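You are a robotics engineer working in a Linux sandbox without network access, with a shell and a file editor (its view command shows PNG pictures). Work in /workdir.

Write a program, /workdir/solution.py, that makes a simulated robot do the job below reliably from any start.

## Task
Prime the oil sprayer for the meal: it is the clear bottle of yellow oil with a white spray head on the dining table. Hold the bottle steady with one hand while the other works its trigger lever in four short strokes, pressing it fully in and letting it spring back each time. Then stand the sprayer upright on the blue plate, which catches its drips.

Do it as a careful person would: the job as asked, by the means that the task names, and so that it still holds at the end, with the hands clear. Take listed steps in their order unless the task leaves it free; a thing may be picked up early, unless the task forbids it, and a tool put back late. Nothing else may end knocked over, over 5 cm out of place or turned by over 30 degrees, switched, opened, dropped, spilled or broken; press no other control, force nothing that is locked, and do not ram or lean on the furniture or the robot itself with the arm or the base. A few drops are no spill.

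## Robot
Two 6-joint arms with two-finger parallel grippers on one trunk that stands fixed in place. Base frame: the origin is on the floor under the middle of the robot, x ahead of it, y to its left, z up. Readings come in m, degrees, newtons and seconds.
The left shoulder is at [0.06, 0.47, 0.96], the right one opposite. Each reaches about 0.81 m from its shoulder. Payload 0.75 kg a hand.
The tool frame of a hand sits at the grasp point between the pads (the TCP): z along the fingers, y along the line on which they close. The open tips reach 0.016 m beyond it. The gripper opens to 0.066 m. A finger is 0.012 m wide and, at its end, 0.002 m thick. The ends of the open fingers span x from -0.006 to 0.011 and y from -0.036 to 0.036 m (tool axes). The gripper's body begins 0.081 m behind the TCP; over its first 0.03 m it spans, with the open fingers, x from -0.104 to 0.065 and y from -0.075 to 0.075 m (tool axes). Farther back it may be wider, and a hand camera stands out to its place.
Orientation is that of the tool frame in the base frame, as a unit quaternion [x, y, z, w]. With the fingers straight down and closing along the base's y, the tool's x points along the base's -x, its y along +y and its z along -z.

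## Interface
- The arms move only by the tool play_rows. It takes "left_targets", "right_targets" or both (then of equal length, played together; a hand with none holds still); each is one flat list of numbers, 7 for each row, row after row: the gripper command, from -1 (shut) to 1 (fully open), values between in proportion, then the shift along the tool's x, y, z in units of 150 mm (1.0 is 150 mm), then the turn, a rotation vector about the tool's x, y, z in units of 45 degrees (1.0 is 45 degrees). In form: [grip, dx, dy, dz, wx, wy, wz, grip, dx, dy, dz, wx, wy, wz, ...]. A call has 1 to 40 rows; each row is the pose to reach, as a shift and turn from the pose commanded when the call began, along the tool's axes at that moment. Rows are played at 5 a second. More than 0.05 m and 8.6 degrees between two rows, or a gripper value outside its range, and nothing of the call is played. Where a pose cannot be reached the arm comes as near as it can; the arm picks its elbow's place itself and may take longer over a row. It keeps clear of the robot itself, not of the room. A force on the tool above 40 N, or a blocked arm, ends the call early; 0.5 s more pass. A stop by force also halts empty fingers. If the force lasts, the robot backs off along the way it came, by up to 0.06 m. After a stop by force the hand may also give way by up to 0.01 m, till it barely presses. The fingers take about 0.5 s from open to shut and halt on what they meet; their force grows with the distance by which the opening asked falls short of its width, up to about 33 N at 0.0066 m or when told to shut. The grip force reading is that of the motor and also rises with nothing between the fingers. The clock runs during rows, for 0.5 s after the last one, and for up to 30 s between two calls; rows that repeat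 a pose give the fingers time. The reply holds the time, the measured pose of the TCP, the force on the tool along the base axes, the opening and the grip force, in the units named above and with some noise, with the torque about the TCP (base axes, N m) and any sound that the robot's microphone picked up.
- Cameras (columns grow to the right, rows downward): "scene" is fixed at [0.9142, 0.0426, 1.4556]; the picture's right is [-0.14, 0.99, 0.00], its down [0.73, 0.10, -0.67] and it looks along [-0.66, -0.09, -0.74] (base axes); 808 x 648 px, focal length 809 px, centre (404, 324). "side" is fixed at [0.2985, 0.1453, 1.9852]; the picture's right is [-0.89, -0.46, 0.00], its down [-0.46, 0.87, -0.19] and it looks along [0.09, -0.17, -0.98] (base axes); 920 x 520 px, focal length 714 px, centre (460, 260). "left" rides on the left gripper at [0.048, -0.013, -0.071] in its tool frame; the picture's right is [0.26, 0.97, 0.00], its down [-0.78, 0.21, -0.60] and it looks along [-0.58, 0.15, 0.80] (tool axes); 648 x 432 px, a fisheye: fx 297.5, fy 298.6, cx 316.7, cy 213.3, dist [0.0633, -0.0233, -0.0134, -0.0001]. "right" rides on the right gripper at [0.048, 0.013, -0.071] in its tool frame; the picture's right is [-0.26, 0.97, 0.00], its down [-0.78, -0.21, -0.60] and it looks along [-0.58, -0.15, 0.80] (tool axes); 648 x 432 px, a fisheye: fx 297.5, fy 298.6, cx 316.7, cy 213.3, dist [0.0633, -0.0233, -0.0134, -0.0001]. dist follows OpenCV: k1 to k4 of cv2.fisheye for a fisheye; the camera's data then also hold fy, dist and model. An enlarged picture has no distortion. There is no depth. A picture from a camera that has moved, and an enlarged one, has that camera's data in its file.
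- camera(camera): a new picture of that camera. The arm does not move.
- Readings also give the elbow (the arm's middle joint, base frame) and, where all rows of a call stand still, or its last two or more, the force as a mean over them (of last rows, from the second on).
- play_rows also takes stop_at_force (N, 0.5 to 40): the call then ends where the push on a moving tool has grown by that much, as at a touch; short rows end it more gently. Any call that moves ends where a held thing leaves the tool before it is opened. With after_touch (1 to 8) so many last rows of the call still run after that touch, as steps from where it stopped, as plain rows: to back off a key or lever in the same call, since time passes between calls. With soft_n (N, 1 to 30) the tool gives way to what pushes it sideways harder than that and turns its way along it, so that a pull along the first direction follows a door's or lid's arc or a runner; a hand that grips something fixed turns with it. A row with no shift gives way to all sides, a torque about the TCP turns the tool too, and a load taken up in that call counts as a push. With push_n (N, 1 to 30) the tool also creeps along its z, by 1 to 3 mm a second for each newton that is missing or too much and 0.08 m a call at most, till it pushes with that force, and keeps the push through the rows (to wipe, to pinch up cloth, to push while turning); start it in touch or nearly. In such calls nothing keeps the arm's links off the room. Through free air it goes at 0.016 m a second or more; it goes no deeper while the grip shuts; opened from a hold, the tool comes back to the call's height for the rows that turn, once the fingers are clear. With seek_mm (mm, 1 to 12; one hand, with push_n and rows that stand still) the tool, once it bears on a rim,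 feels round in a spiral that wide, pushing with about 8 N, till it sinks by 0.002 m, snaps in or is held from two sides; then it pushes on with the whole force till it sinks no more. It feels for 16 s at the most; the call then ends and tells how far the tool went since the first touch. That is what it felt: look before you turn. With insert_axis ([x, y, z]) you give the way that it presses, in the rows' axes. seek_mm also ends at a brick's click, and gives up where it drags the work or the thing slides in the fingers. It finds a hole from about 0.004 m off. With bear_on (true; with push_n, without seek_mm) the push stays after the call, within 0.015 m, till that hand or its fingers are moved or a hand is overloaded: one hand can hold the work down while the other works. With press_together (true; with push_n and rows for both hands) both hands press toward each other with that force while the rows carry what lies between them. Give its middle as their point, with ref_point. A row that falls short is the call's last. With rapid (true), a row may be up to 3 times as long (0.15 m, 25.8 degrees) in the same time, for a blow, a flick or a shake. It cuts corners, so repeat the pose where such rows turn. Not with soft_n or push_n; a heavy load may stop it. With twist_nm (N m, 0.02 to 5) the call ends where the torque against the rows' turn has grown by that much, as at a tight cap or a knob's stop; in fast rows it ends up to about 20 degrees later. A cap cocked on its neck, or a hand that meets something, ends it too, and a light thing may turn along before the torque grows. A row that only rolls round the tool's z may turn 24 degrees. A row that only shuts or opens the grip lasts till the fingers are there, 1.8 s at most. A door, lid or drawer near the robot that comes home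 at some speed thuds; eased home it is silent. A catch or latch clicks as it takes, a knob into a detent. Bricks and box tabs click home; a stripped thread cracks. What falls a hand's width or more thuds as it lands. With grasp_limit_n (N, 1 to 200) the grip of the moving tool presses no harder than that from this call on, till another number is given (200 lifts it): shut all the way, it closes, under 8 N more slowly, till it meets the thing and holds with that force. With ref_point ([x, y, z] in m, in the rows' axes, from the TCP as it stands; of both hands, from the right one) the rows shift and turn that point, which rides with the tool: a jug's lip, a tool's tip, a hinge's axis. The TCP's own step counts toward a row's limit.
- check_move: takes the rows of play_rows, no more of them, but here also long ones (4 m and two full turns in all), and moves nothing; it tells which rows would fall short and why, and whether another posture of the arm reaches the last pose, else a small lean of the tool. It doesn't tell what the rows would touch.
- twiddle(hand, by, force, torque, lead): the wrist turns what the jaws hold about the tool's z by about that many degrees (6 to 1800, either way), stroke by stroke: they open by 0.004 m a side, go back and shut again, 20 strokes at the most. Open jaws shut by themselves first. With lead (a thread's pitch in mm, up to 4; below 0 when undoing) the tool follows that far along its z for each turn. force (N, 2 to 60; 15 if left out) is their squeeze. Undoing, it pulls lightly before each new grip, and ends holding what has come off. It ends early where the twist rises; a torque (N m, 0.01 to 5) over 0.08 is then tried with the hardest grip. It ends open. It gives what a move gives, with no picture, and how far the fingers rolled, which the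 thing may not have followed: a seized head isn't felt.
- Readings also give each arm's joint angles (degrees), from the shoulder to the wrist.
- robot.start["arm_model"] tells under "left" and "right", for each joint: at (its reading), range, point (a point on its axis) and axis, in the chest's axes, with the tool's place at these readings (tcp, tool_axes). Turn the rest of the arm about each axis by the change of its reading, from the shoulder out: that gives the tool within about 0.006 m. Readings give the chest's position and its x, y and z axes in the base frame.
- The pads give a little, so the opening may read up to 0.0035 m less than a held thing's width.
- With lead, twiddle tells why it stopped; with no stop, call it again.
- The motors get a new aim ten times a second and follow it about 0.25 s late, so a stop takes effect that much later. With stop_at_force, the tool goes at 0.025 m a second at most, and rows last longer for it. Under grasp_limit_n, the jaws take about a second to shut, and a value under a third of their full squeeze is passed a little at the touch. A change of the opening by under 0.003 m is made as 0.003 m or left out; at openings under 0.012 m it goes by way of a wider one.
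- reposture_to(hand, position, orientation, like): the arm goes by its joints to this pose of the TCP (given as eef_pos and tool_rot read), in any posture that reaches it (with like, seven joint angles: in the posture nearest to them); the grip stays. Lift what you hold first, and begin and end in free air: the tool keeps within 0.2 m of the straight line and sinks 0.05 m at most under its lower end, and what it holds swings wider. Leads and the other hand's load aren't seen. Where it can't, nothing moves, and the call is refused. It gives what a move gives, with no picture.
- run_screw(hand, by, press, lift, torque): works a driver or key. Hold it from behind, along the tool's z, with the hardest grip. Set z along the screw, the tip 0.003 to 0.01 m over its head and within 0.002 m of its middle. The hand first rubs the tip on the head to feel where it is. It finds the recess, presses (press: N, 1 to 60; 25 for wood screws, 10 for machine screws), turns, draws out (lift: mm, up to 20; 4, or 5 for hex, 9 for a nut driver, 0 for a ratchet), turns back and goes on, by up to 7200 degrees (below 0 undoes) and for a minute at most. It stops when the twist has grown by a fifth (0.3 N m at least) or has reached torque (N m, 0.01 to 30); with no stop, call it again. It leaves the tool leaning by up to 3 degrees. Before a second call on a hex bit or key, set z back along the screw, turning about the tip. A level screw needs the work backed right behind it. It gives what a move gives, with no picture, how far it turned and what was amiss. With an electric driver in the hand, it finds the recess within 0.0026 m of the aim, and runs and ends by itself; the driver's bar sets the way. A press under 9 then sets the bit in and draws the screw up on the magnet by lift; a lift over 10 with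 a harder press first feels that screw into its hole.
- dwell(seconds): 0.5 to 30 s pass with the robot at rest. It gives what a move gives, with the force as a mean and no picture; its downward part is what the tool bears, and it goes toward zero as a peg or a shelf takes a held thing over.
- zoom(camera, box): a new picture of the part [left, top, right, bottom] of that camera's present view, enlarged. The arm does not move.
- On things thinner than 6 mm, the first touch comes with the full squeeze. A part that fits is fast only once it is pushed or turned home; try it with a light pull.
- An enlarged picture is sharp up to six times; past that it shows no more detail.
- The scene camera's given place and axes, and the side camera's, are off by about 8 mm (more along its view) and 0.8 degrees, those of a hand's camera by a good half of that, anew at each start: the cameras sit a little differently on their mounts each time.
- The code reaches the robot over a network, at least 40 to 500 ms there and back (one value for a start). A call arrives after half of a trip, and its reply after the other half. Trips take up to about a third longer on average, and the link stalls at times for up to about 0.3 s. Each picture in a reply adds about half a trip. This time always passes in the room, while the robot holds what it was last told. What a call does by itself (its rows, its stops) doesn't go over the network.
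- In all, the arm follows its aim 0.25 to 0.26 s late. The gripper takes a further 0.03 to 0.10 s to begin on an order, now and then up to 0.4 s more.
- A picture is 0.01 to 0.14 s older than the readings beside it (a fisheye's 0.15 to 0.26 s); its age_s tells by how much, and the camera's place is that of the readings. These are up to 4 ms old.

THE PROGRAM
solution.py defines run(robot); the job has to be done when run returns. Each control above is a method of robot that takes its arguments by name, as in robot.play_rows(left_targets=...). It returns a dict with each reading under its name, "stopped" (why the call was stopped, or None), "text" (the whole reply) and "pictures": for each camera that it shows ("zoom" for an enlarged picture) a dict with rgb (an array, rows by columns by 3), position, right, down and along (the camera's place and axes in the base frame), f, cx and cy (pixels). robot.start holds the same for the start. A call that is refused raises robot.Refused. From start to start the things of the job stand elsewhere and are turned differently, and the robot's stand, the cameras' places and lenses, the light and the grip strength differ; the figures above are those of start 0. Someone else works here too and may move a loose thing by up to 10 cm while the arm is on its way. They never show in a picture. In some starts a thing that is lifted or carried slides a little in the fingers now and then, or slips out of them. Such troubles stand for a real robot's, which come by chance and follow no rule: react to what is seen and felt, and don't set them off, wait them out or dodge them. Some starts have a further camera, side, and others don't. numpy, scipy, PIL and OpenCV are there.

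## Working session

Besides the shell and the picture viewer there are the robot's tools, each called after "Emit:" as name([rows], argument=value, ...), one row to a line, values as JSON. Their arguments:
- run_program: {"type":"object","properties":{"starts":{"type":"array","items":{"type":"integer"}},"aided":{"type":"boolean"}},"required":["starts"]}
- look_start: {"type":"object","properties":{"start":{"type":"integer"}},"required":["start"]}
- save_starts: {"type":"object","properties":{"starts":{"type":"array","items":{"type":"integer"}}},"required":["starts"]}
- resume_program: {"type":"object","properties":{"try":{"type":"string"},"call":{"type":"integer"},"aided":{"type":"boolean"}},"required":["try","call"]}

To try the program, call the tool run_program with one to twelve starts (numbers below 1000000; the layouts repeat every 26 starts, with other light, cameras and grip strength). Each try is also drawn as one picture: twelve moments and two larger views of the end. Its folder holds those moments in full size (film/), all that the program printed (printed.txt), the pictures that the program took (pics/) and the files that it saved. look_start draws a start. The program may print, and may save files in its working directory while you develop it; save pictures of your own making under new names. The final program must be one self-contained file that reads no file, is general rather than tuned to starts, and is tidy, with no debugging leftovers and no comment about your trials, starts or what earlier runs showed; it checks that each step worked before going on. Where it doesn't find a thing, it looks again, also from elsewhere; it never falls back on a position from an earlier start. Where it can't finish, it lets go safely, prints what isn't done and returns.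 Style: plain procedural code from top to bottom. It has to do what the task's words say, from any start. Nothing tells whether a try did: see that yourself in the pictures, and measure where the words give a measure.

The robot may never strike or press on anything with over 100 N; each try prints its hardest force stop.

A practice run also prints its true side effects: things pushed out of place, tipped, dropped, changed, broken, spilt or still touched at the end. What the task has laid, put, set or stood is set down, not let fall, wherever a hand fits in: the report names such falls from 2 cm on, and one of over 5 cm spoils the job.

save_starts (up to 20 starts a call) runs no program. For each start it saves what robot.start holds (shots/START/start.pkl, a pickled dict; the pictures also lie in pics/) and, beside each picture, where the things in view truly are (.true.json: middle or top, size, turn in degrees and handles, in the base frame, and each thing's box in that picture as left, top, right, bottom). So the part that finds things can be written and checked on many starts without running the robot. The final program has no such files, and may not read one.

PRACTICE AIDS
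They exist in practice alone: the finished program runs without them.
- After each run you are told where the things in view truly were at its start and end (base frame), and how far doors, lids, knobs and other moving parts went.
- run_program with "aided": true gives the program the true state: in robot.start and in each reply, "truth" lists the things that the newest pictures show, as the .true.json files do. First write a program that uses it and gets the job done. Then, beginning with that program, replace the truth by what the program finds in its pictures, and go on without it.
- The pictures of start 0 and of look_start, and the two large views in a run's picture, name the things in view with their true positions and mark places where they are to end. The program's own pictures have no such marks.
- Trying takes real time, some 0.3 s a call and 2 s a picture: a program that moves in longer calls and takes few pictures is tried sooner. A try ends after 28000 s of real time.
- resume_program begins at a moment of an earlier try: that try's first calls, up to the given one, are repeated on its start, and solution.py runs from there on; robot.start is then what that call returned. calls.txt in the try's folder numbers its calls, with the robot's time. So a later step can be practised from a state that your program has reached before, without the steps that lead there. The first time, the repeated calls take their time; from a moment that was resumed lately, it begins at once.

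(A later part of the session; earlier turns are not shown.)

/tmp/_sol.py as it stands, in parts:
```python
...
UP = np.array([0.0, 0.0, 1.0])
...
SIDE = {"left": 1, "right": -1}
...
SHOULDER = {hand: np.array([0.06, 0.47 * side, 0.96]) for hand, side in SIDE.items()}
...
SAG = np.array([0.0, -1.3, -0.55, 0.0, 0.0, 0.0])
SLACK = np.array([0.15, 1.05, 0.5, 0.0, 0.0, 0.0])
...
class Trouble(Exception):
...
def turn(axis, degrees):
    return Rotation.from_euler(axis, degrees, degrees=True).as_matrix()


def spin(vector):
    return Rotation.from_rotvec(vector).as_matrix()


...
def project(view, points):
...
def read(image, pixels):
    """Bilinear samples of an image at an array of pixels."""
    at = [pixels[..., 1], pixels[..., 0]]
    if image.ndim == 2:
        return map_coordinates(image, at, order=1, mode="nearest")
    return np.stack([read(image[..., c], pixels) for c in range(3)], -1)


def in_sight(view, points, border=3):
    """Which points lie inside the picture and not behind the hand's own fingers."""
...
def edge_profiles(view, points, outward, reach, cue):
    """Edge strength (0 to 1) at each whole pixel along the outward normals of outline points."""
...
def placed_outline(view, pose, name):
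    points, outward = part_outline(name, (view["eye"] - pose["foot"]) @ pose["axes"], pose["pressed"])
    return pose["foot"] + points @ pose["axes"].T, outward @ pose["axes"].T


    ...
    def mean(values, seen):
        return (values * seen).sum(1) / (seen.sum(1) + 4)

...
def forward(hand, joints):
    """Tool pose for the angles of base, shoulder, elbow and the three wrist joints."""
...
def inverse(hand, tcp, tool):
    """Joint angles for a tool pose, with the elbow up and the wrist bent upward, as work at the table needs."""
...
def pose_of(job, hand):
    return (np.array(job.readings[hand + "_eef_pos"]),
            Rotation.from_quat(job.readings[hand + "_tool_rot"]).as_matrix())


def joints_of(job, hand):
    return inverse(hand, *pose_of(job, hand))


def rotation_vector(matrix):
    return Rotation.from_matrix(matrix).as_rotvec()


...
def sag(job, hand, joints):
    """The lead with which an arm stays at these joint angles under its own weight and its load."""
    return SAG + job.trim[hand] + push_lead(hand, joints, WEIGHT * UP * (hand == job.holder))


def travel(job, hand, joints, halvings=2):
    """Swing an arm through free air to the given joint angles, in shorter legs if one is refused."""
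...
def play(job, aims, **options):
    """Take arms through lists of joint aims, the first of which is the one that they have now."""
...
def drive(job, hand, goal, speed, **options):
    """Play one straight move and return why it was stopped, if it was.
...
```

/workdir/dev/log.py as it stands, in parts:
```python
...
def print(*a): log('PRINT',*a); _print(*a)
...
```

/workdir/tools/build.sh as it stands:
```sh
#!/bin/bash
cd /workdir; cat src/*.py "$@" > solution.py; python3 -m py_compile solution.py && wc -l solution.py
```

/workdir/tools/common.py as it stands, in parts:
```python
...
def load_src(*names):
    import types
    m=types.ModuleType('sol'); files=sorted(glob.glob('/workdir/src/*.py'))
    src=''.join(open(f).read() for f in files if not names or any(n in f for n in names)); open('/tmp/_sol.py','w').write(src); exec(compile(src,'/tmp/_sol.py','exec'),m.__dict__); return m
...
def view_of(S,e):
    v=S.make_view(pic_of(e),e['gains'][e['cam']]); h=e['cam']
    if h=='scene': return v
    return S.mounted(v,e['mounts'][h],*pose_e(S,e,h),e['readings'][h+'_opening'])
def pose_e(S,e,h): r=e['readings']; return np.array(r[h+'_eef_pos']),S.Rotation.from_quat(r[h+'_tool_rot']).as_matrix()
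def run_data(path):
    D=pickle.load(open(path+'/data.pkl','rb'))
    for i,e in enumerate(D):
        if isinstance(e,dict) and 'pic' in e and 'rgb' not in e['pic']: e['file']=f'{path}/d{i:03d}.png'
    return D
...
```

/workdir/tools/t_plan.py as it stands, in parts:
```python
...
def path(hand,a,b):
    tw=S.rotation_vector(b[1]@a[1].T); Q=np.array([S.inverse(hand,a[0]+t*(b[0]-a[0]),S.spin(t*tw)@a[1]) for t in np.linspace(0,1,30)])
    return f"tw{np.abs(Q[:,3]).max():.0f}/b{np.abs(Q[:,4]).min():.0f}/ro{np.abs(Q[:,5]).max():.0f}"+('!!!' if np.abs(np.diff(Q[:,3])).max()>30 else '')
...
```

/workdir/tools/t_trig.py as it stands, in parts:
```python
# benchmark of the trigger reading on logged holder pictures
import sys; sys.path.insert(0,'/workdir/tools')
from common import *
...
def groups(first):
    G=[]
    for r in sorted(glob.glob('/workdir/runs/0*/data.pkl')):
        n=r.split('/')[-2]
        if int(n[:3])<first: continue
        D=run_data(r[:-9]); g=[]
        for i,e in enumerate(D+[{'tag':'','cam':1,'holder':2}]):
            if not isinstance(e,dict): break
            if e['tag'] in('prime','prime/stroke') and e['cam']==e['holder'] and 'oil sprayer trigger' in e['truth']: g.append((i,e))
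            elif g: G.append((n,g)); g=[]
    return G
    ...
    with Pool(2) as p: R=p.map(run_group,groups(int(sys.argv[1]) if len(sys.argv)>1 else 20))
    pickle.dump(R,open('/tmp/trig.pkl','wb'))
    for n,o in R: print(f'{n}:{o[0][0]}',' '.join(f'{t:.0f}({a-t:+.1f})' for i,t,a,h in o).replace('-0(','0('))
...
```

View /tmp/a.png

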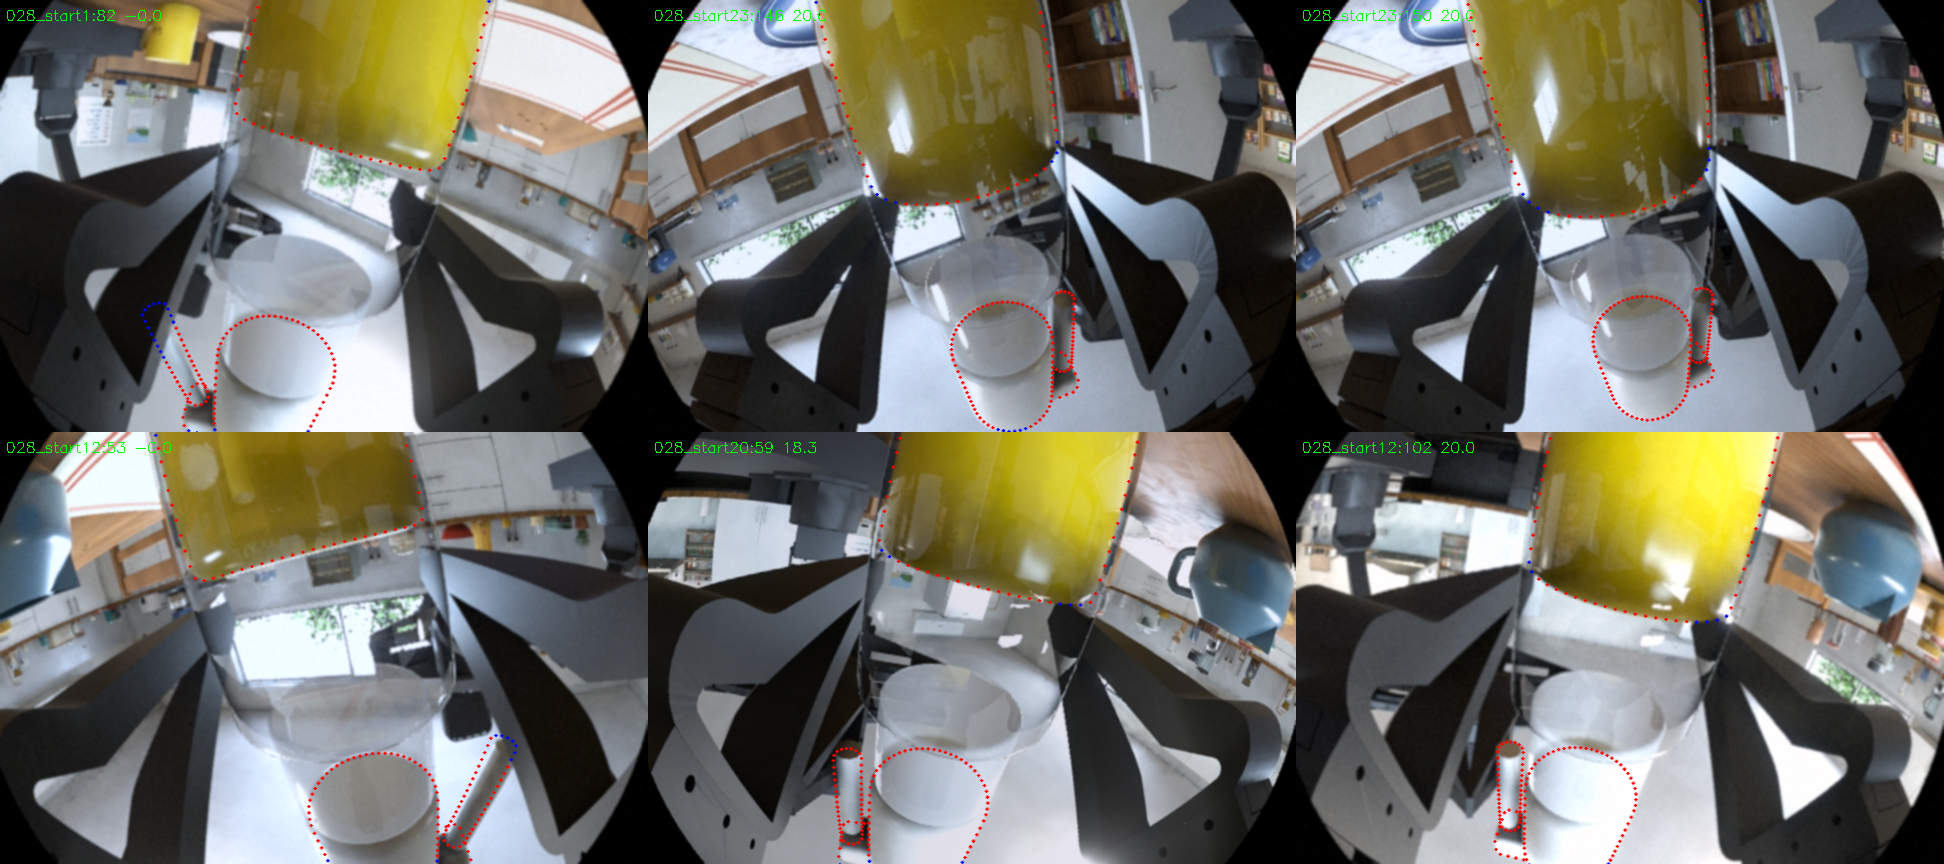

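```bash
cd /workdir; cat > exp/trig_var.py <<'EOF'
import sys; sys.path.insert(0,'/workdir/tools')
from common import *
S=load_src(); np.set_printoptions(suppress=True,linewidth=220,precision=1)
R=pickle.load(open('/tmp/trig.pkl','rb')); angles=np.arange(-4,24,0.25); out=[]
cache={}
for n,o in R:
    D=cache.setdefault(n,run_data('/workdir/runs/'+n))
    for i,t,a,h in o:
        e=D[i]; v=view_of(S,e); tcp,tool=pose_e(S,e,e['cam']); p={'foot':tcp+tool@h['foot'],'axes':tool@h['axes'],'pressed':0.}
        # strip image: angle x along-rod, on the plane through the rod
        eye=(v['eye']-p['foot'])@p['axes']
        ang=np.arange(-16,36,0.25); L=np.linspace(0.012,0.062,26)
        P=np.array([S.PIVOT+np.outer(L,[0,0,-1])@S.turn('y',x-S.TRIGGER_SLANT).T for x in ang])
        W=p['foot']+P@p['axes'].T
        strip=S.read(v['rgb'],S.project(v,W)); seen=S.in_sight(v,W)
        prof=[]
        for x in angles:
            pts,ow=S.placed_outline(v,dict(p,pressed=x),'trigger')
            _,_,ed,raw=S.edge_profiles(v,pts,ow,2,'lab')
            loc=((pts-p['foot'])@p['axes']-S.PIVOT)@S.turn('y',x-S.TRIGGER_SLANT); o2=(ow@p['axes'])@S.turn('y',x-S.TRIGGER_SLANT)
            prof.append((raw.astype(np.float32),S.in_sight(v,pts),loc.astype(np.float32),o2.astype(np.float32)))
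        out.append(dict(n=n,i=i,t=t,a=a,prof=prof,strip=(strip*255).astype(np.uint8),seen=seen))
pickle.dump(out,open('/tmp/trig_prof.pkl','wb'))
EOF
python3 exp/trig_var.py; cat > exp/trig_eval.py <<'EOF'
import pickle,numpy as np
X=pickle.load(open('/tmp/trig_prof.pkl','rb')); angles=np.arange(-4,24,0.25); T=np.array([x['t'] for x in X])
K=np.array([.1,.25,.3,.25,.1])
def rep(name,f):
    A=np.array([angles[np.argmax([f(*p) for p in x['prof']])] for x in X]); s=name.ljust(28)
    for nm,m in(('rest',T<1),('mid',(T>1)&(T<16)),('full',T>=16)):
        d=(A-T)[m]; s+=f' | {nm} {d.mean():+.2f} sd {d.std():.2f} [{d.min():+.1f},{d.max():+.1f}] n>1.2:{(abs(d-np.median(d))>1.2).sum():2d}'
    print(s); return A
def sat(r,k): return r**2/(k*k+r**2)
if __name__=='__main__':
  for k in(.5,1,2,4):
    for b in(0,.3):
        rep(f'k{k} b{b}',lambda raw,seen,loc,ow:((sat(raw,k)@K-b)*seen).sum())
  def peak(raw,k): return sat(raw,k)[:,1:4].mean(1)*np.minimum(1,raw[:,1:4].mean(1)/(raw.max(1)+1e-6))**2
  for k in(.5,1,2):
    rep(f'peak k{k}',lambda raw,seen,loc,ow:((peak(raw,k)-.25)*seen).sum())
    rep(f'peak k{k} tipw',lambda raw,seen,loc,ow:((peak(raw,k)-.25)*seen*(-loc[:,2]/.054)).sum())
    rep(f'peak k{k} inner',lambda raw,seen,loc,ow:((peak(raw,k)-.25)*seen*(1+1.0*(ow[:,0]<0))).sum())
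EOF
python3 exp/trig_eval.py
```

```text
k0.5 b0                      | rest +1.78 sd 3.96 [-4.0,+18.8] n>1.2:53 | mid +0.65 sd 2.18 [-2.4,+9.4] n>1.2:15 | full -0.32 sd 2.79 [-19.8,+1.8] n>1.2:13
k0.5 b0.3                    | rest +0.74 sd 2.33 [-4.0,+7.0] n>1.2:50 | mid +0.10 sd 1.19 [-2.4,+1.9] n>1.2:16 | full +0.14 sd 0.72 [-2.2,+1.8] n>1.2: 9
k1 b0                        | rest +0.95 sd 2.73 [-4.0,+15.0] n>1.2:49 | mid -0.01 sd 1.27 [-3.5,+1.9] n>1.2:15 | full +0.03 sd 0.89 [-4.0,+1.8] n>1.2:11
k1 b0.3                      | rest +0.36 sd 2.20 [-4.0,+6.8] n>1.2:50 | mid -0.05 sd 1.24 [-3.5,+1.8] n>1.2:13 | full +0.14 sd 0.76 [-2.0,+1.8] n>1.2:11
k2 b0                        | rest +0.63 sd 3.33 [-4.0,+23.8] n>1.2:51 | mid -0.10 sd 1.22 [-3.5,+2.0] n>1.2:12 | full +0.04 sd 0.90 [-4.5,+1.8] n>1.2:11
k2 b0.3                      | rest +0.04 sd 2.19 [-4.0,+6.8] n>1.2:51 | mid -0.17 sd 1.26 [-3.8,+2.0] n>1.2:12 | full +0.17 sd 0.77 [-2.0,+2.2] n>1.2:11
k4 b0                        | rest +0.77 sd 3.54 [-4.0,+23.8] n>1.2:51 | mid -0.15 sd 1.22 [-3.5,+2.2] n>1.2:12 | full +0.01 sd 0.95 [-5.5,+2.1] n>1.2:11
k4 b0.3                      | rest +0.13 sd 3.25 [-4.0,+23.0] n>1.2:51 | mid -0.24 sd 1.35 [-3.8,+2.2] n>1.2:13 | full +0.30 sd 1.05 [-2.0,+6.6] n>1.2:10
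peak k0.5                    | rest +0.30 sd 2.45 [-4.0,+9.2] n>1.2:55 | mid -0.27 sd 1.63 [-3.8,+1.9] n>1.2:18 | full +0.49 sd 1.12 [-2.1,+3.5] n>1.2:18
peak k0.5 tipw               | rest +0.27 sd 2.16 [-4.0,+9.2] n>1.2:45 | mid -0.82 sd 2.89 [-12.7,+1.9] n>1.2:17 | full -0.06 sd 1.76 [-10.2,+3.5] n>1.2:11
peak k0.5 inner              | rest -0.30 sd 1.94 [-4.0,+4.8] n>1.2:44 | mid -0.61 sd 1.60 [-4.0,+1.9] n>1.2:22 | full -0.24 sd 2.42 [-10.9,+3.5] n>1.2:15
peak k1                      | rest +0.02 sd 2.17 [-4.0,+6.8] n>1.2:51 | mid -0.30 sd 1.62 [-3.8,+2.2] n>1.2:17 | full +0.41 sd 1.01 [-2.1,+3.5] n>1.2:15
peak k1 tipw                 | rest +0.01 sd 2.09 [-4.0,+6.8] n>1.2:52 | mid -0.89 sd 2.94 [-12.7,+1.9] n>1.2:18 | full +0.17 sd 0.81 [-2.1,+2.8] n>1.2: 9
peak k1 inner                | rest -0.30 sd 2.08 [-4.0,+6.8] n>1.2:46 | mid -0.63 sd 1.58 [-4.0,+1.9] n>1.2:21 | full -0.06 sd 1.77 [-10.2,+3.5] n>1.2:10
peak k2                      | rest -0.11 sd 2.14 [-4.0,+6.8] n>1.2:52 | mid -0.41 sd 1.62 [-3.8,+2.2] n>1.2:20 | full +0.32 sd 0.92 [-2.1,+3.5] n>1.2:12
peak k2 tipw                 | rest -0.12 sd 2.06 [-4.0,+6.8] n>1.2:53 | mid -1.27 sd 3.48 [-13.6,+2.2] n>1.2:19 | full +0.15 sd 0.84 [-2.1,+3.0] n>1.2: 9
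peak k2 inner                | rest -0.03 sd 3.14 [-4.0,+23.0] n>1.2:48 | mid -0.64 sd 1.57 [-3.8,+2.2] n>1.2:21 | full +0.21 sd 0.89 [-2.2,+3.5] n>1.2:11
```

```bash
cd /workdir; cat > /tmp/f.py <<'EOF'
import sys; sys.path.insert(0,'/workdir/tools')
from common import *
S=load_src(); np.set_printoptions(suppress=True,linewidth=220,precision=1)
def pred(h,q,dq):
    P=[S.forward(h,q+np.degrees(s)) for s in 1e-5*np.eye(7,6)]
    J=np.array([np.r_[(p-P[6][0]),S.rotation_vector(R@P[6][1].T)]/1e-5 for p,R in P[:6]])
    tau=np.array([.4,3.8,2,.15,.15,.03])*np.clip(dq*5,-1,1)+S.SAG*3.1
    return np.linalg.solve(J,tau)[:3]
rows=[]
for r in sorted(glob.glob('/workdir/runs/02[78]*/joints.pkl')):
    for e in pickle.load(open(r,'rb')):
        h=e['hand']; p0,R0=S.forward(h,e['q0']); p1,R1=S.forward(h,e['goal']); p,_=S.forward(h,e['q'])
        dq=S.inverse(h,p0+.1*(p1-p0),S.spin(.1*S.rotation_vector(R1@R0.T))@R0)-e['q0']
        F=pred(h,e['q0'],dq*10); st=np.linalg.norm(p0-.2*R0[:,2]-S.SHOULDER[h])
        rows.append((np.linalg.norm(F),r.split('/')[-2],e['tag'],st,e['q0'][4],e['goal']-e['q0'],np.linalg.norm(p-p1)*1e3))
rows.sort(key=lambda r:-r[0])
for r in rows:
    if r[6]>15 and 'carry' in r[2]: print('FAIL %.0f %s %s st %.3f bend %.0f'%r[:5],r[5],'%.0f'%r[6])
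for r in rows[:25]: print('%.0f %s %s st %.3f bend %.0f'%r[:5],r[5],'%.0f'%r[6])
print(np.percentile([r[0] for r in rows],[50,75,90,95,99]),len(rows))
EOF
python3 /tmp/f.py
```

```text
FAIL 42 028_start20 carry st 0.567 bend -61 [ 2.2 -3.5  7.  -4.9  7.   4.1] 35
FAIL 39 028_start12 carry st 0.560 bend -49 [ 2.8 -3.5  7.2  6.4  1.3 -7. ] 35
FAIL 37 027_start12 carry st 0.554 bend -49 [-3.7 -5.5 11.4  5.3 -1.  -8.1] 44
FAIL 34 027_start12 carry st 0.542 bend -50 [-0.2 -4.4  3.5  1.9 -0.7 -2.3] 40
FAIL 31 028_start23 carry st 0.528 bend -19 [ 0.1 -4.5  0.8 -2.9  3.7  3.1] 37
FAIL 31 028_start23 carry st 0.524 bend -21 [-0.1 -4.5  0.7 -3.9  3.7  4.3] 37
FAIL 31 028_start23 carry st 0.523 bend -20 [ 0.1 -4.6  0.8 -2.4  3.7  2.5] 36
FAIL 31 028_start23 carry st 0.523 bend -20 [-0.  -4.5  0.7 -3.9  3.6  4.2] 36
FAIL 30 028_start23 carry st 0.519 bend -21 [ 0.3 -4.6  0.5 -1.6  4.4  1.4] 37
FAIL 30 028_start23 carry st 0.518 bend -21 [ 0.  -4.6  0.6 -3.1  3.9  3.3] 37
FAIL 30 028_start23 carry st 0.516 bend -21 [ 0.1 -4.5  0.6 -3.   4.   3.1] 37
FAIL 30 028_start23 carry st 0.512 bend -21 [ 0.  -4.5  0.6  0.2  4.1 -0.2] 37
FAIL 30 028_start23 carry st 0.514 bend -21 [-0.2 -4.6  0.7 -4.5  3.6  5.1] 39
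FAIL 25 028_start1 carry st 0.562 bend -53 [-0.2 -3.6 -0.6 -3.7 -1.2  5.2] 36
FAIL 19 028_start1 carry st 0.557 bend -52 [-0.2 -3.6 -0.6 -3.7 -1.3  5.1] 37
54 028_start12 withdraw st 0.584 bend -60 [  8.3 -10.3  20.2  -2.5  -7.8  11.2] 4
49 027_start3 prime/withdraw st 0.579 bend -59 [  8.3 -10.   19.8  -2.   -8.3  10.6] 4
47 027_start3 prime st 0.577 bend -60 [-0.2 -0.5  0.3 -0.   0.1  0.2] 5
45 028_start20 carry st 0.573 bend -60 [ 0.6 -0.6  3.5 -4.7 -0.7  6. ] 8
43 027_start3 prime st 0.578 bend -60 [ 0.  -0.1  1.1 -0.3 -0.1  0.3] 6
42 028_start20 carry st 0.567 bend -61 [ 2.2 -3.5  7.  -4.9  7.   4.1] 35
41 028_start1 withdraw st 0.565 bend -53 [ -8.3  -9.1  19.2   2.1  -7.4 -11.8] 7
41 028_start20 withdraw st 0.564 bend -59 [ 8.7 -7.6 16.   0.1 -7.5  9.5] 9
40 028_start16 prime/withdraw st 0.562 bend -64 [ 8.9 -7.  14.   0.7 -8.2  7.4] 2
40 027_start3 prime st 0.579 bend -60 [ 0.   0.8 -0.4 -0.5  0.1 -0.1] 5
39 028_start12 carry st 0.560 bend -49 [ 2.8 -3.5  7.2  6.4  1.3 -7. ] 35
39 028_start1 withdraw st 0.559 bend -54 [ -8.4  -8.6  18.2   1.4  -7.5 -11.1] 5
39 028_start16 prime st 0.561 bend -64 [ 0.3 -0.5  0.2  0.5 -0.7 -0.2] 8
38 027_start3 prime st 0.575 bend -60 [-0.2  0.8 -2.7  1.4 -0.  -2. ] 5
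38 028_start12 withdraw st 0.556 bend -49 [ -7.8  -9.9  21.3   3.   -8.6 -12.3] 9
38 027_start2 withdraw st 0.558 bend -78 [ 9.3 -0.2  0.4  3.9 -8.   2.2] 4
37 027_start12 carry st 0.554 bend -49 [-3.7 -5.5 11.4  5.3 -1.  -8.1] 44
37 028_start1 carry st 0.554 bend -54 [  8.7 -11.3  22.   31.1  20.3 -23.5] 3
36 028_start1 carry st 0.555 bend -54 [ 0.1 -0.7  0.3 -0.3  0.1  0.7] 5
35 027_start12 carry st 0.546 bend -84 [  0.2 -13.2  26.1 -16.7  22.1  10.8] 3
35 028_start16 withdraw st 0.543 bend -29 [  5.8 -12.9  25.8 -16.2  -6.7  22.8] 5
35 027_start12 carry st 0.547 bend -84 [ 0.  -0.7  0.3 -0.1 -0.3 -0.2] 3
35 028_start16 straighten st 0.541 bend -29 [-0.2 -0.5  0.2 -0.4 -0.1  0.5] 5
34 027_start12 carry st 0.542 bend -50 [-0.2 -4.4  3.5  1.9 -0.7 -2.3] 40
34 027_start2 carry st 0.541 bend -47 [  6.4  -7.4  15.8  40.1  19.  -30.3] 10
[17.7 26.6 29.7 31.8 39.3] 1003
```

```bash
cd /workdir; sed -n 28,34p runs/028_start23/calls.txt | cut -c1-150; cat > dev/x8.py <<'EOF'

def run(robot):
    np.set_printoptions(suppress=True,precision=3,linewidth=200)
    job = SimpleNamespace(robot=robot, readings=robot.start, holder='left', grip=dict.fromkeys(SIDE, -1),
                          lead=dict.fromkeys(SIDE, SAG), trim=dict.fromkeys(SIDE, np.zeros(6)))
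    h='left'; tcp,tool=pose_of(job,h); up=(tcp+0.038*UP,tool); down=(tcp+0.002*UP,tool)
    def rep(n,s): print(n,'STOP' if s else '-',(pose_of(job,h)[0]-tcp)*1e3,job.readings[h+'_force'],job.readings[h+'_wrist_torque'],job.readings['t'])
    def back(): travel(job,h,inverse(h,*down)); rep(' back',0)
    for sp in (0.06,0.03,0.015):
        rep(f'drive {sp}',drive(job,h,up,sp)); back()
    # held mid-move: friction loaded
    for n in (2,6):
        q=joints_of(job,h); q1=inverse(h,tcp+0.02*UP,tool)
        a=[q+job.lead[h]]+list(np.linspace(q+job.lead[h],q1+sag(job,h,q1)+np.clip(10*(q1-q),-SLACK,SLACK),n+1)[1:])
        rep(f'loaded {n}',play(job,{h:a})); back()
    for k in range(2):
        travel(job,h,inverse(h,*up)); rep('travel',0); back()
EOF
tools/build.sh dev/x8.py
```

```text
28 47.2 s play_rows
29 47.2 s camera
30 49.4 s play_rows
31 49.4 s camera
32 51.5 s play_rows
33 51.6 s camera
34 54.2 s play_rows
1248 solution.py
```

Emit:
resume_program(try="028_start23", call=31, aided=true)

```text
start 23: the program crashed; ended at 63 s after 11 calls; force stops 6, the hardest at 40 N; side effects: oil sprayer is still touched; picture: runs/029_start23/film.png
truly, at the start (base frame, m): oil sprayer middle [0.318, -0.196, 0.87], turned -109.0 degrees; oil sprayer trigger middle [0.33, -0.16, 0.943], turned to -0.0 degrees (shut 0.0, open 20.0); side plate middle [0.526, 0.006, 0.761], turned -47.0 degrees; mug middle [0.323, -0.418, 0.798], turned -155.0 degrees; tea jug middle [0.653, -0.378, 0.807], turned -115.0 degrees; dinner plate middle [0.481, -0.58, 0.761], turned 45.0 degrees
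truly, at the end (base frame, m): oil sprayer middle [0.315, -0.192, 0.871], turned -109.0 degrees; oil sprayer trigger middle [0.328, -0.158, 0.944], turned to -0.0 degrees (shut 0.0, open 20.0); side plate middle [0.526, 0.006, 0.761], turned -47.0 degrees; mug middle [0.323, -0.418, 0.798], turned -155.0 degrees; tea jug middle [0.653, -0.378, 0.807], turned -115.0 degrees; dinner plate middle [0.481, -0.58, 0.761], turned 45.0 degrees
truly, parts that move: oil sprayer trigger turns from 0 (shut) to 20 (open) degrees: -0 at the start, -0 to -0 on the way, -0 at the end
drive 0.06 STOP [-1.4  1.5  0.5] [-1.3, 2.0, 0.5] [0.18, 0.08, -0.09] 50.8
 back - [ 0.2  0.3 -0.2] [-9.6, 21.1, 8.1] [0.4, 0.31, -0.07] 51.6
drive 0.03 STOP [-0.8  2.2  0.1] [0.6, -1.3, 2.0] [0.38, 0.29, -0.09] 53.2
 back - [-0.2  0.2  0. ] [-9.5, 21.7, 8.7] [0.32, 0.29, -0.07] 54.0
drive 0.015 STOP [-0.3  1.9  0. ] [0.0, -1.6, 1.1] [0.41, 0.24, -0.06] 56.4
 back - [ 0.5  1.  -0.1] [-8.8, 21.6, 8.9] [0.45, 0.29, -0.09] 57.2
loaded 2 STOP [-0.8  1.1 -0.1] [-0.1, -0.3, 1.3] [0.31, 0.24, -0.05] 58.6
 back - [-0.5  0.5  0. ] [-8.3, 21.2, 7.6] [0.44, 0.28, -0.15] 59.4
loaded 6 STOP [-1.3  0.8 -0.1] [-0.2, -0.3, 1.1] [0.23, 0.15, -0.14] 61.4
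 back - [-1.   0.5 -0.2] [-9.6, 20.2, 8.5] [0.39, 0.34, -0.09] 62.2
Traceback (most recent call last):
  File "solution.py", line 1248, in run
    travel(job,h,inverse(h,*up)); rep('travel',0); back()
    ~~~~~~^^^^^^^^^^^^^^^^^^^^^^
  File "solution.py", line 631, in travel
    raise Trouble(f"the {hand} arm was stopped on its way: {reply['stopped']}")
<run_path>.Trouble: the left arm was stopped on its way: stopped (left hand): the force on the tool passed its limit at 40 N (the readings are from after the stop); the commanded pose is now the measured one
```

```bash
cd /workdir; cat > dev/x8.py <<'EOF'

def run(robot):
    np.set_printoptions(suppress=True,precision=1,linewidth=200)
    job = SimpleNamespace(robot=robot, readings=robot.start, holder='left', grip=dict.fromkeys(SIDE, -1),
                          lead=dict.fromkeys(SIDE, SAG), trim=dict.fromkeys(SIDE, np.zeros(6)))
    h='left'; tcp,tool=pose_of(job,h); q0=joints_of(job,h)
    def rep(n,s,a): print(n,'STOP' if s else '-','dq',(joints_of(job,h)-q0)[1:3],'lead',(a-joints_of(job,h))[1:3],'F',job.readings[h+'_force'],round(np.linalg.norm(job.readings[h+'_force'])))
    travel(job,h,q0); now=q0+job.lead[h]
    seq=[(-2,-1.3),(-2.5,-1.3),(-3,-1.5),(-3.5,-1.8),(-4,-2.1),(-5,-2.4),(-6,-2.7),(-7,-3),(-8,-3.3),(-6,-3.3),(-5,-3),(-4.5,-2),(-4.5,-1),(-4.5,0),(-4.5,1),(-4,1),(-3,1),(-6,-.5),(-7,-.5),(-8,-.5),(-9,-.5)]
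    for s,e in seq:
        a=q0+[0,s,e,0,0,0]
        st=play(job,{h:np.linspace(now,a,4)}); now=joints_of(job,h) if st else a; rep((s,e),st,a)
EOF
tools/build.sh dev/x8.py
```

```text
1243 solution.py
```

Emit:
resume_program(try="028_start23", call=31, aided=true)

```text
start 23: the program ran to its end; ended at 77 s after 22 calls; force stops 7, the hardest at 40 N; side effects: oil sprayer is still touched; oil sprayer does not stay where it was left; picture: runs/030_start23/film.png
truly, at the start (base frame, m): oil sprayer middle [0.318, -0.196, 0.87], turned -109.0 degrees; oil sprayer trigger middle [0.33, -0.16, 0.943], turned to -0.0 degrees (shut 0.0, open 20.0); side plate middle [0.526, 0.006, 0.761], turned -47.0 degrees; mug middle [0.323, -0.418, 0.798], turned -155.0 degrees; tea jug middle [0.653, -0.378, 0.807], turned -115.0 degrees; dinner plate middle [0.481, -0.58, 0.761], turned 45.0 degrees
truly, at the end (base frame, m): oil sprayer middle [0.317, -0.196, 0.88], turned -109.0 degrees; oil sprayer trigger middle [0.329, -0.159, 0.952], turned to -0.0 degrees (shut 0.0, open 20.0); side plate middle [0.526, 0.006, 0.761], turned -47.0 degrees; mug middle [0.323, -0.418, 0.798], turned -155.0 degrees; tea jug middle [0.653, -0.378, 0.807], turned -115.0 degrees; dinner plate middle [0.481, -0.58, 0.761], turned 45.0 degrees
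truly, parts that move: oil sprayer trigger turns from 0 (shut) to 20 (open) degrees: -0 at the start, -0 to -0 on the way, -0 at the end
(-2, -1.3) - dq [-0.  -0.1] lead [-2.  -1.2] F [-5.0, 14.3, -3.1] 15
(-2.5, -1.3) - dq [ 0.  -0.3] lead [-2.5 -1. ] F [0.4, -2.2, -5.2] 6
(-3, -1.5) - dq [-0.  -0.5] lead [-3. -1.] F [-4.7, 10.1, -7.1] 13
(-3.5, -1.8) - dq [-0.  -0.7] lead [-3.5 -1.1] F [-3.1, 6.5, -9.0] 12
(-4, -2.1) - dq [-0. -1.] lead [-4.  -1.1] F [-2.5, 2.2, -12.1] 13
(-5, -2.4) - dq [-0.2 -1.2] lead [-4.8 -1.2] F [0.9, -3.1, -17.9] 18
(-6, -2.7) - dq [-0.2 -1.9] lead [-5.8 -0.8] F [4.5, -15.5, -21.7] 27
(-7, -3) - dq [-0.3 -2.2] lead [-6.7 -0.8] F [4.5, -15.1, -26.3] 31
(-8, -3.3) STOP dq [-0.4 -2.5] lead [-7.6 -0.8] F [2.4, -4.6, 0.0] 5
(-6, -3.3) - dq [-0.3 -2.6] lead [-5.7 -0.7] F [9.2, -24.1, -29.4] 39
(-5, -3) - dq [-0.4 -2.7] lead [-4.6 -0.3] F [9.4, -25.2, -23.1] 35
(-4.5, -2) STOP dq [-0.5 -2.6] lead [-4.   0.6] F [0.0, -2.3, 0.1] 2
(-4.5, -1) STOP dq [-0.5 -1.1] lead [-4.   0.1] F [-3.2, 5.9, -0.5] 7
(-4.5, 0) STOP dq [-0.5 -0.2] lead [-4.   0.2] F [-1.4, 2.4, 0.3] 3
(-4.5, 1) STOP dq [-0.4  0.4] lead [-4.1  0.6] F [-0.1, 0.3, 0.1] 0
(-4, 1) - dq [-0.7  1.1] lead [-3.3 -0.1] F [11.9, -29.9, -18.4] 37
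(-3, 1) - dq [-0.8  1.2] lead [-2.2 -0.2] F [3.5, -12.6, -12.4] 18
(-6, -0.5) - dq [-0.9  0.7] lead [-5.1 -1.2] F [7.0, -16.7, -27.3] 33
(-7, -0.5) STOP dq [-1.   0.4] lead [-6.  -0.9] F [2.0, -3.2, -3.6] 5
(-8, -0.5) STOP dq [-1.   0.2] lead [-7.  -0.7] F [0.7, -1.5, -2.8] 3
(-9, -0.5) STOP dq [-1.   0.2] lead [-8.  -0.7] F [0.6, 1.8, -1.1] 2
```

```bash
cd /workdir; cat > /tmp/f.py <<'EOF'
import sys; sys.path.insert(0,'/workdir/tools')
from common import *
S=load_src(); np.set_printoptions(suppress=True,linewidth=220,precision=1)
rows=[]
for r in sorted(glob.glob('/workdir/runs/02[0-8]*/joints.pkl')):
    for e in pickle.load(open(r,'rb')):
        h=e['hand']; p0,R0=S.forward(h,e['q0']); d=e['goal']-e['q0']
        if d[1]>-1.5: continue
        reach=np.linalg.norm((p0-S.SHOULDER[h])[:2]); w=np.linalg.norm((p0-.2*R0[:,2]-S.SHOULDER[h])[:2])
        rows.append((e['holder'],r.split('/')[-2][1:].replace('_start','/')+h[0],reach,w,e['q0'][1],d[1],(e['q']-e['goal'])[1]-e['trim'][1],(e['q']-e['q0'])[1]))
for held in (True,False):
    print('held',held)
    R=[r for r in rows if r[0]==held]
    for lo,hi in((0,.5),(.5,.56),(.56,.6),(.6,.63),(.63,.66),(.66,.68),(.68,.7),(.7,.8)):
        x=[r for r in R if lo<=r[2]<hi]
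        if x: print(f' {lo}-{hi} n{len(x)} short',np.round(np.percentile([r[6] for r in x],[0,25,50,75,100]),2))
    if held:
        for r in sorted(R,key=lambda r:r[2]):
            if r[2]>.645: print('   %s reach %.3f wrist %.3f sh %.0f want %.1f short %.1f moved %.1f'%r[1:])
EOF
python3 /tmp/f.py
```

```text
held True
 0-0.5 n16 short [-0.9 -0.5 -0.3 -0.1  0.2]
 0.5-0.56 n23 short [-0.6 -0.1  0.1  0.3  0.7]
 0.56-0.6 n42 short [-0.2  0.2  0.4  0.6  0.8]
 0.6-0.63 n25 short [-0.3  0.5  0.6  0.7  1. ]
 0.63-0.66 n8 short [-0.7  0.5  0.6  0.7  0.8]
 0.66-0.68 n12 short [-0.1  0.5  0.6  0.8  3.9]
 0.68-0.7 n16 short [-0.6  0.6  0.7  0.9  5.5]
 0.7-0.8 n11 short [0.9 2.1 2.3 2.9 3.8]
   27/3r reach 0.646 wrist 0.494 sh 45 want -6.2 short 0.6 moved -6.2
   27/3r reach 0.654 wrist 0.533 sh 50 want -2.2 short 0.8 moved -1.5
   28/1l reach 0.656 wrist 0.513 sh 52 want -4.9 short 0.7 moved -4.1
   28/1l reach 0.658 wrist 0.530 sh 55 want -4.6 short -0.7 moved -5.3
   28/1l reach 0.659 wrist 0.536 sh 51 want -2.4 short 0.6 moved -1.8
   28/16l reach 0.667 wrist 0.485 sh 48 want -4.9 short 0.6 moved -4.6
   28/16l reach 0.668 wrist 0.485 sh 48 want -4.9 short -0.1 moved -5.5
   28/1l reach 0.672 wrist 0.497 sh 45 want -4.5 short 0.5 moved -4.5
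   26/13l reach 0.673 wrist 0.501 sh 50 want -5.9 short 0.2 moved -5.7
   28/20l reach 0.675 wrist 0.567 sh 60 want -3.5 short 3.8 moved -0.2
   25/13l reach 0.675 wrist 0.509 sh 46 want -9.1 short 0.6 moved -9.1
   27/13l reach 0.675 wrist 0.495 sh 49 want -4.5 short 0.6 moved -4.3
   25/13l reach 0.676 wrist 0.511 sh 51 want -5.8 short 0.8 moved -5.4
   26/13l reach 0.676 wrist 0.500 sh 44 want -7.1 short 0.2 moved -7.1
   27/12r reach 0.679 wrist 0.541 sh 56 want -4.4 short 3.9 moved -0.3
   28/23l reach 0.679 wrist 0.504 sh 51 want -4.7 short 1.0 moved -3.8
   28/1l reach 0.679 wrist 0.554 sh 56 want -11.3 short 0.6 moved -11.3
   28/1l reach 0.680 wrist 0.551 sh 60 want -3.6 short 0.7 moved -2.9
   27/2r reach 0.681 wrist 0.541 sh 53 want -7.4 short 0.8 moved -6.6
   28/20l reach 0.682 wrist 0.513 sh 52 want -4.5 short 0.9 moved -3.6
   28/20l reach 0.682 wrist 0.514 sh 48 want -4.1 short 0.6 moved -4.0
   28/16l reach 0.682 wrist 0.534 sh 51 want -5.0 short 0.7 moved -4.7
   28/16l reach 0.683 wrist 0.535 sh 56 want -4.4 short 0.7 moved -3.9
   28/1l reach 0.684 wrist 0.555 sh 61 want -3.6 short 3.0 moved -0.5
   27/13l reach 0.684 wrist 0.505 sh 45 want -4.8 short 0.4 moved -4.9
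   28/1l reach 0.684 wrist 0.498 sh 50 want -4.9 short 0.3 moved -4.6
   28/1l reach 0.689 wrist 0.560 sh 62 want -3.6 short 3.1 moved -0.5
   28/23l reach 0.692 wrist 0.513 sh 48 want -3.5 short 0.7 moved -3.6
   28/23l reach 0.692 wrist 0.513 sh 52 want -4.6 short 0.9 moved -3.8
   28/16l reach 0.693 wrist 0.525 sh 55 want -4.3 short 0.3 moved -4.3
   27/12r reach 0.693 wrist 0.554 sh 56 want -5.5 short 5.5 moved 0.3
   28/19l reach 0.699 wrist 0.507 sh 51 want -4.6 short 0.8 moved -4.4
   28/23l reach 0.699 wrist 0.508 sh 52 want -4.6 short -0.6 moved -3.8
   28/16l reach 0.700 wrist 0.519 sh 49 want -2.2 short 0.9 moved -1.3
   28/12r reach 0.701 wrist 0.560 sh 58 want -3.5 short 3.8 moved 0.0
   28/23l reach 0.701 wrist 0.510 sh 52 want -4.5 short 3.7 moved -1.0
   28/23l reach 0.703 wrist 0.512 sh 52 want -4.6 short 2.5 moved -1.1
   28/23l reach 0.705 wrist 0.514 sh 52 want -4.5 short 2.3 moved -1.1
   28/23l reach 0.707 wrist 0.516 sh 53 want -4.6 short 2.3 moved -1.1
   28/23l reach 0.709 wrist 0.517 sh 53 want -4.6 short 2.0 moved -1.1
   28/23l reach 0.712 wrist 0.521 sh 54 want -4.6 short 2.1 moved -1.0
   28/23l reach 0.712 wrist 0.521 sh 54 want -4.5 short 2.5 moved -0.9
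   28/23l reach 0.714 wrist 0.522 sh 54 want -4.5 short 2.2 moved -0.8
   28/23l reach 0.717 wrist 0.526 sh 55 want -4.5 short 3.3 moved -1.2
held False
 0-0.5 n10 short [-0.5 -0.1  0.1  0.2  0.3]
 0.5-0.56 n18 short [-0.3 -0.1 -0.   0.1  0.5]
 0.56-0.6 n34 short [-0.3 -0.   0.1  0.3  3.4]
 0.6-0.63 n32 short [-0.1  0.2  0.3  0.5  4.6]
 0.63-0.66 n14 short [0.2 0.3 0.5 0.7 0.9]
 0.66-0.68 n14 short [0.2 0.4 0.6 0.6 0.8]
 0.68-0.7 n11 short [0.2 0.3 0.4 0.5 0.8]
 0.7-0.8 n17 short [0.2 0.3 0.4 0.5 0.9]
```

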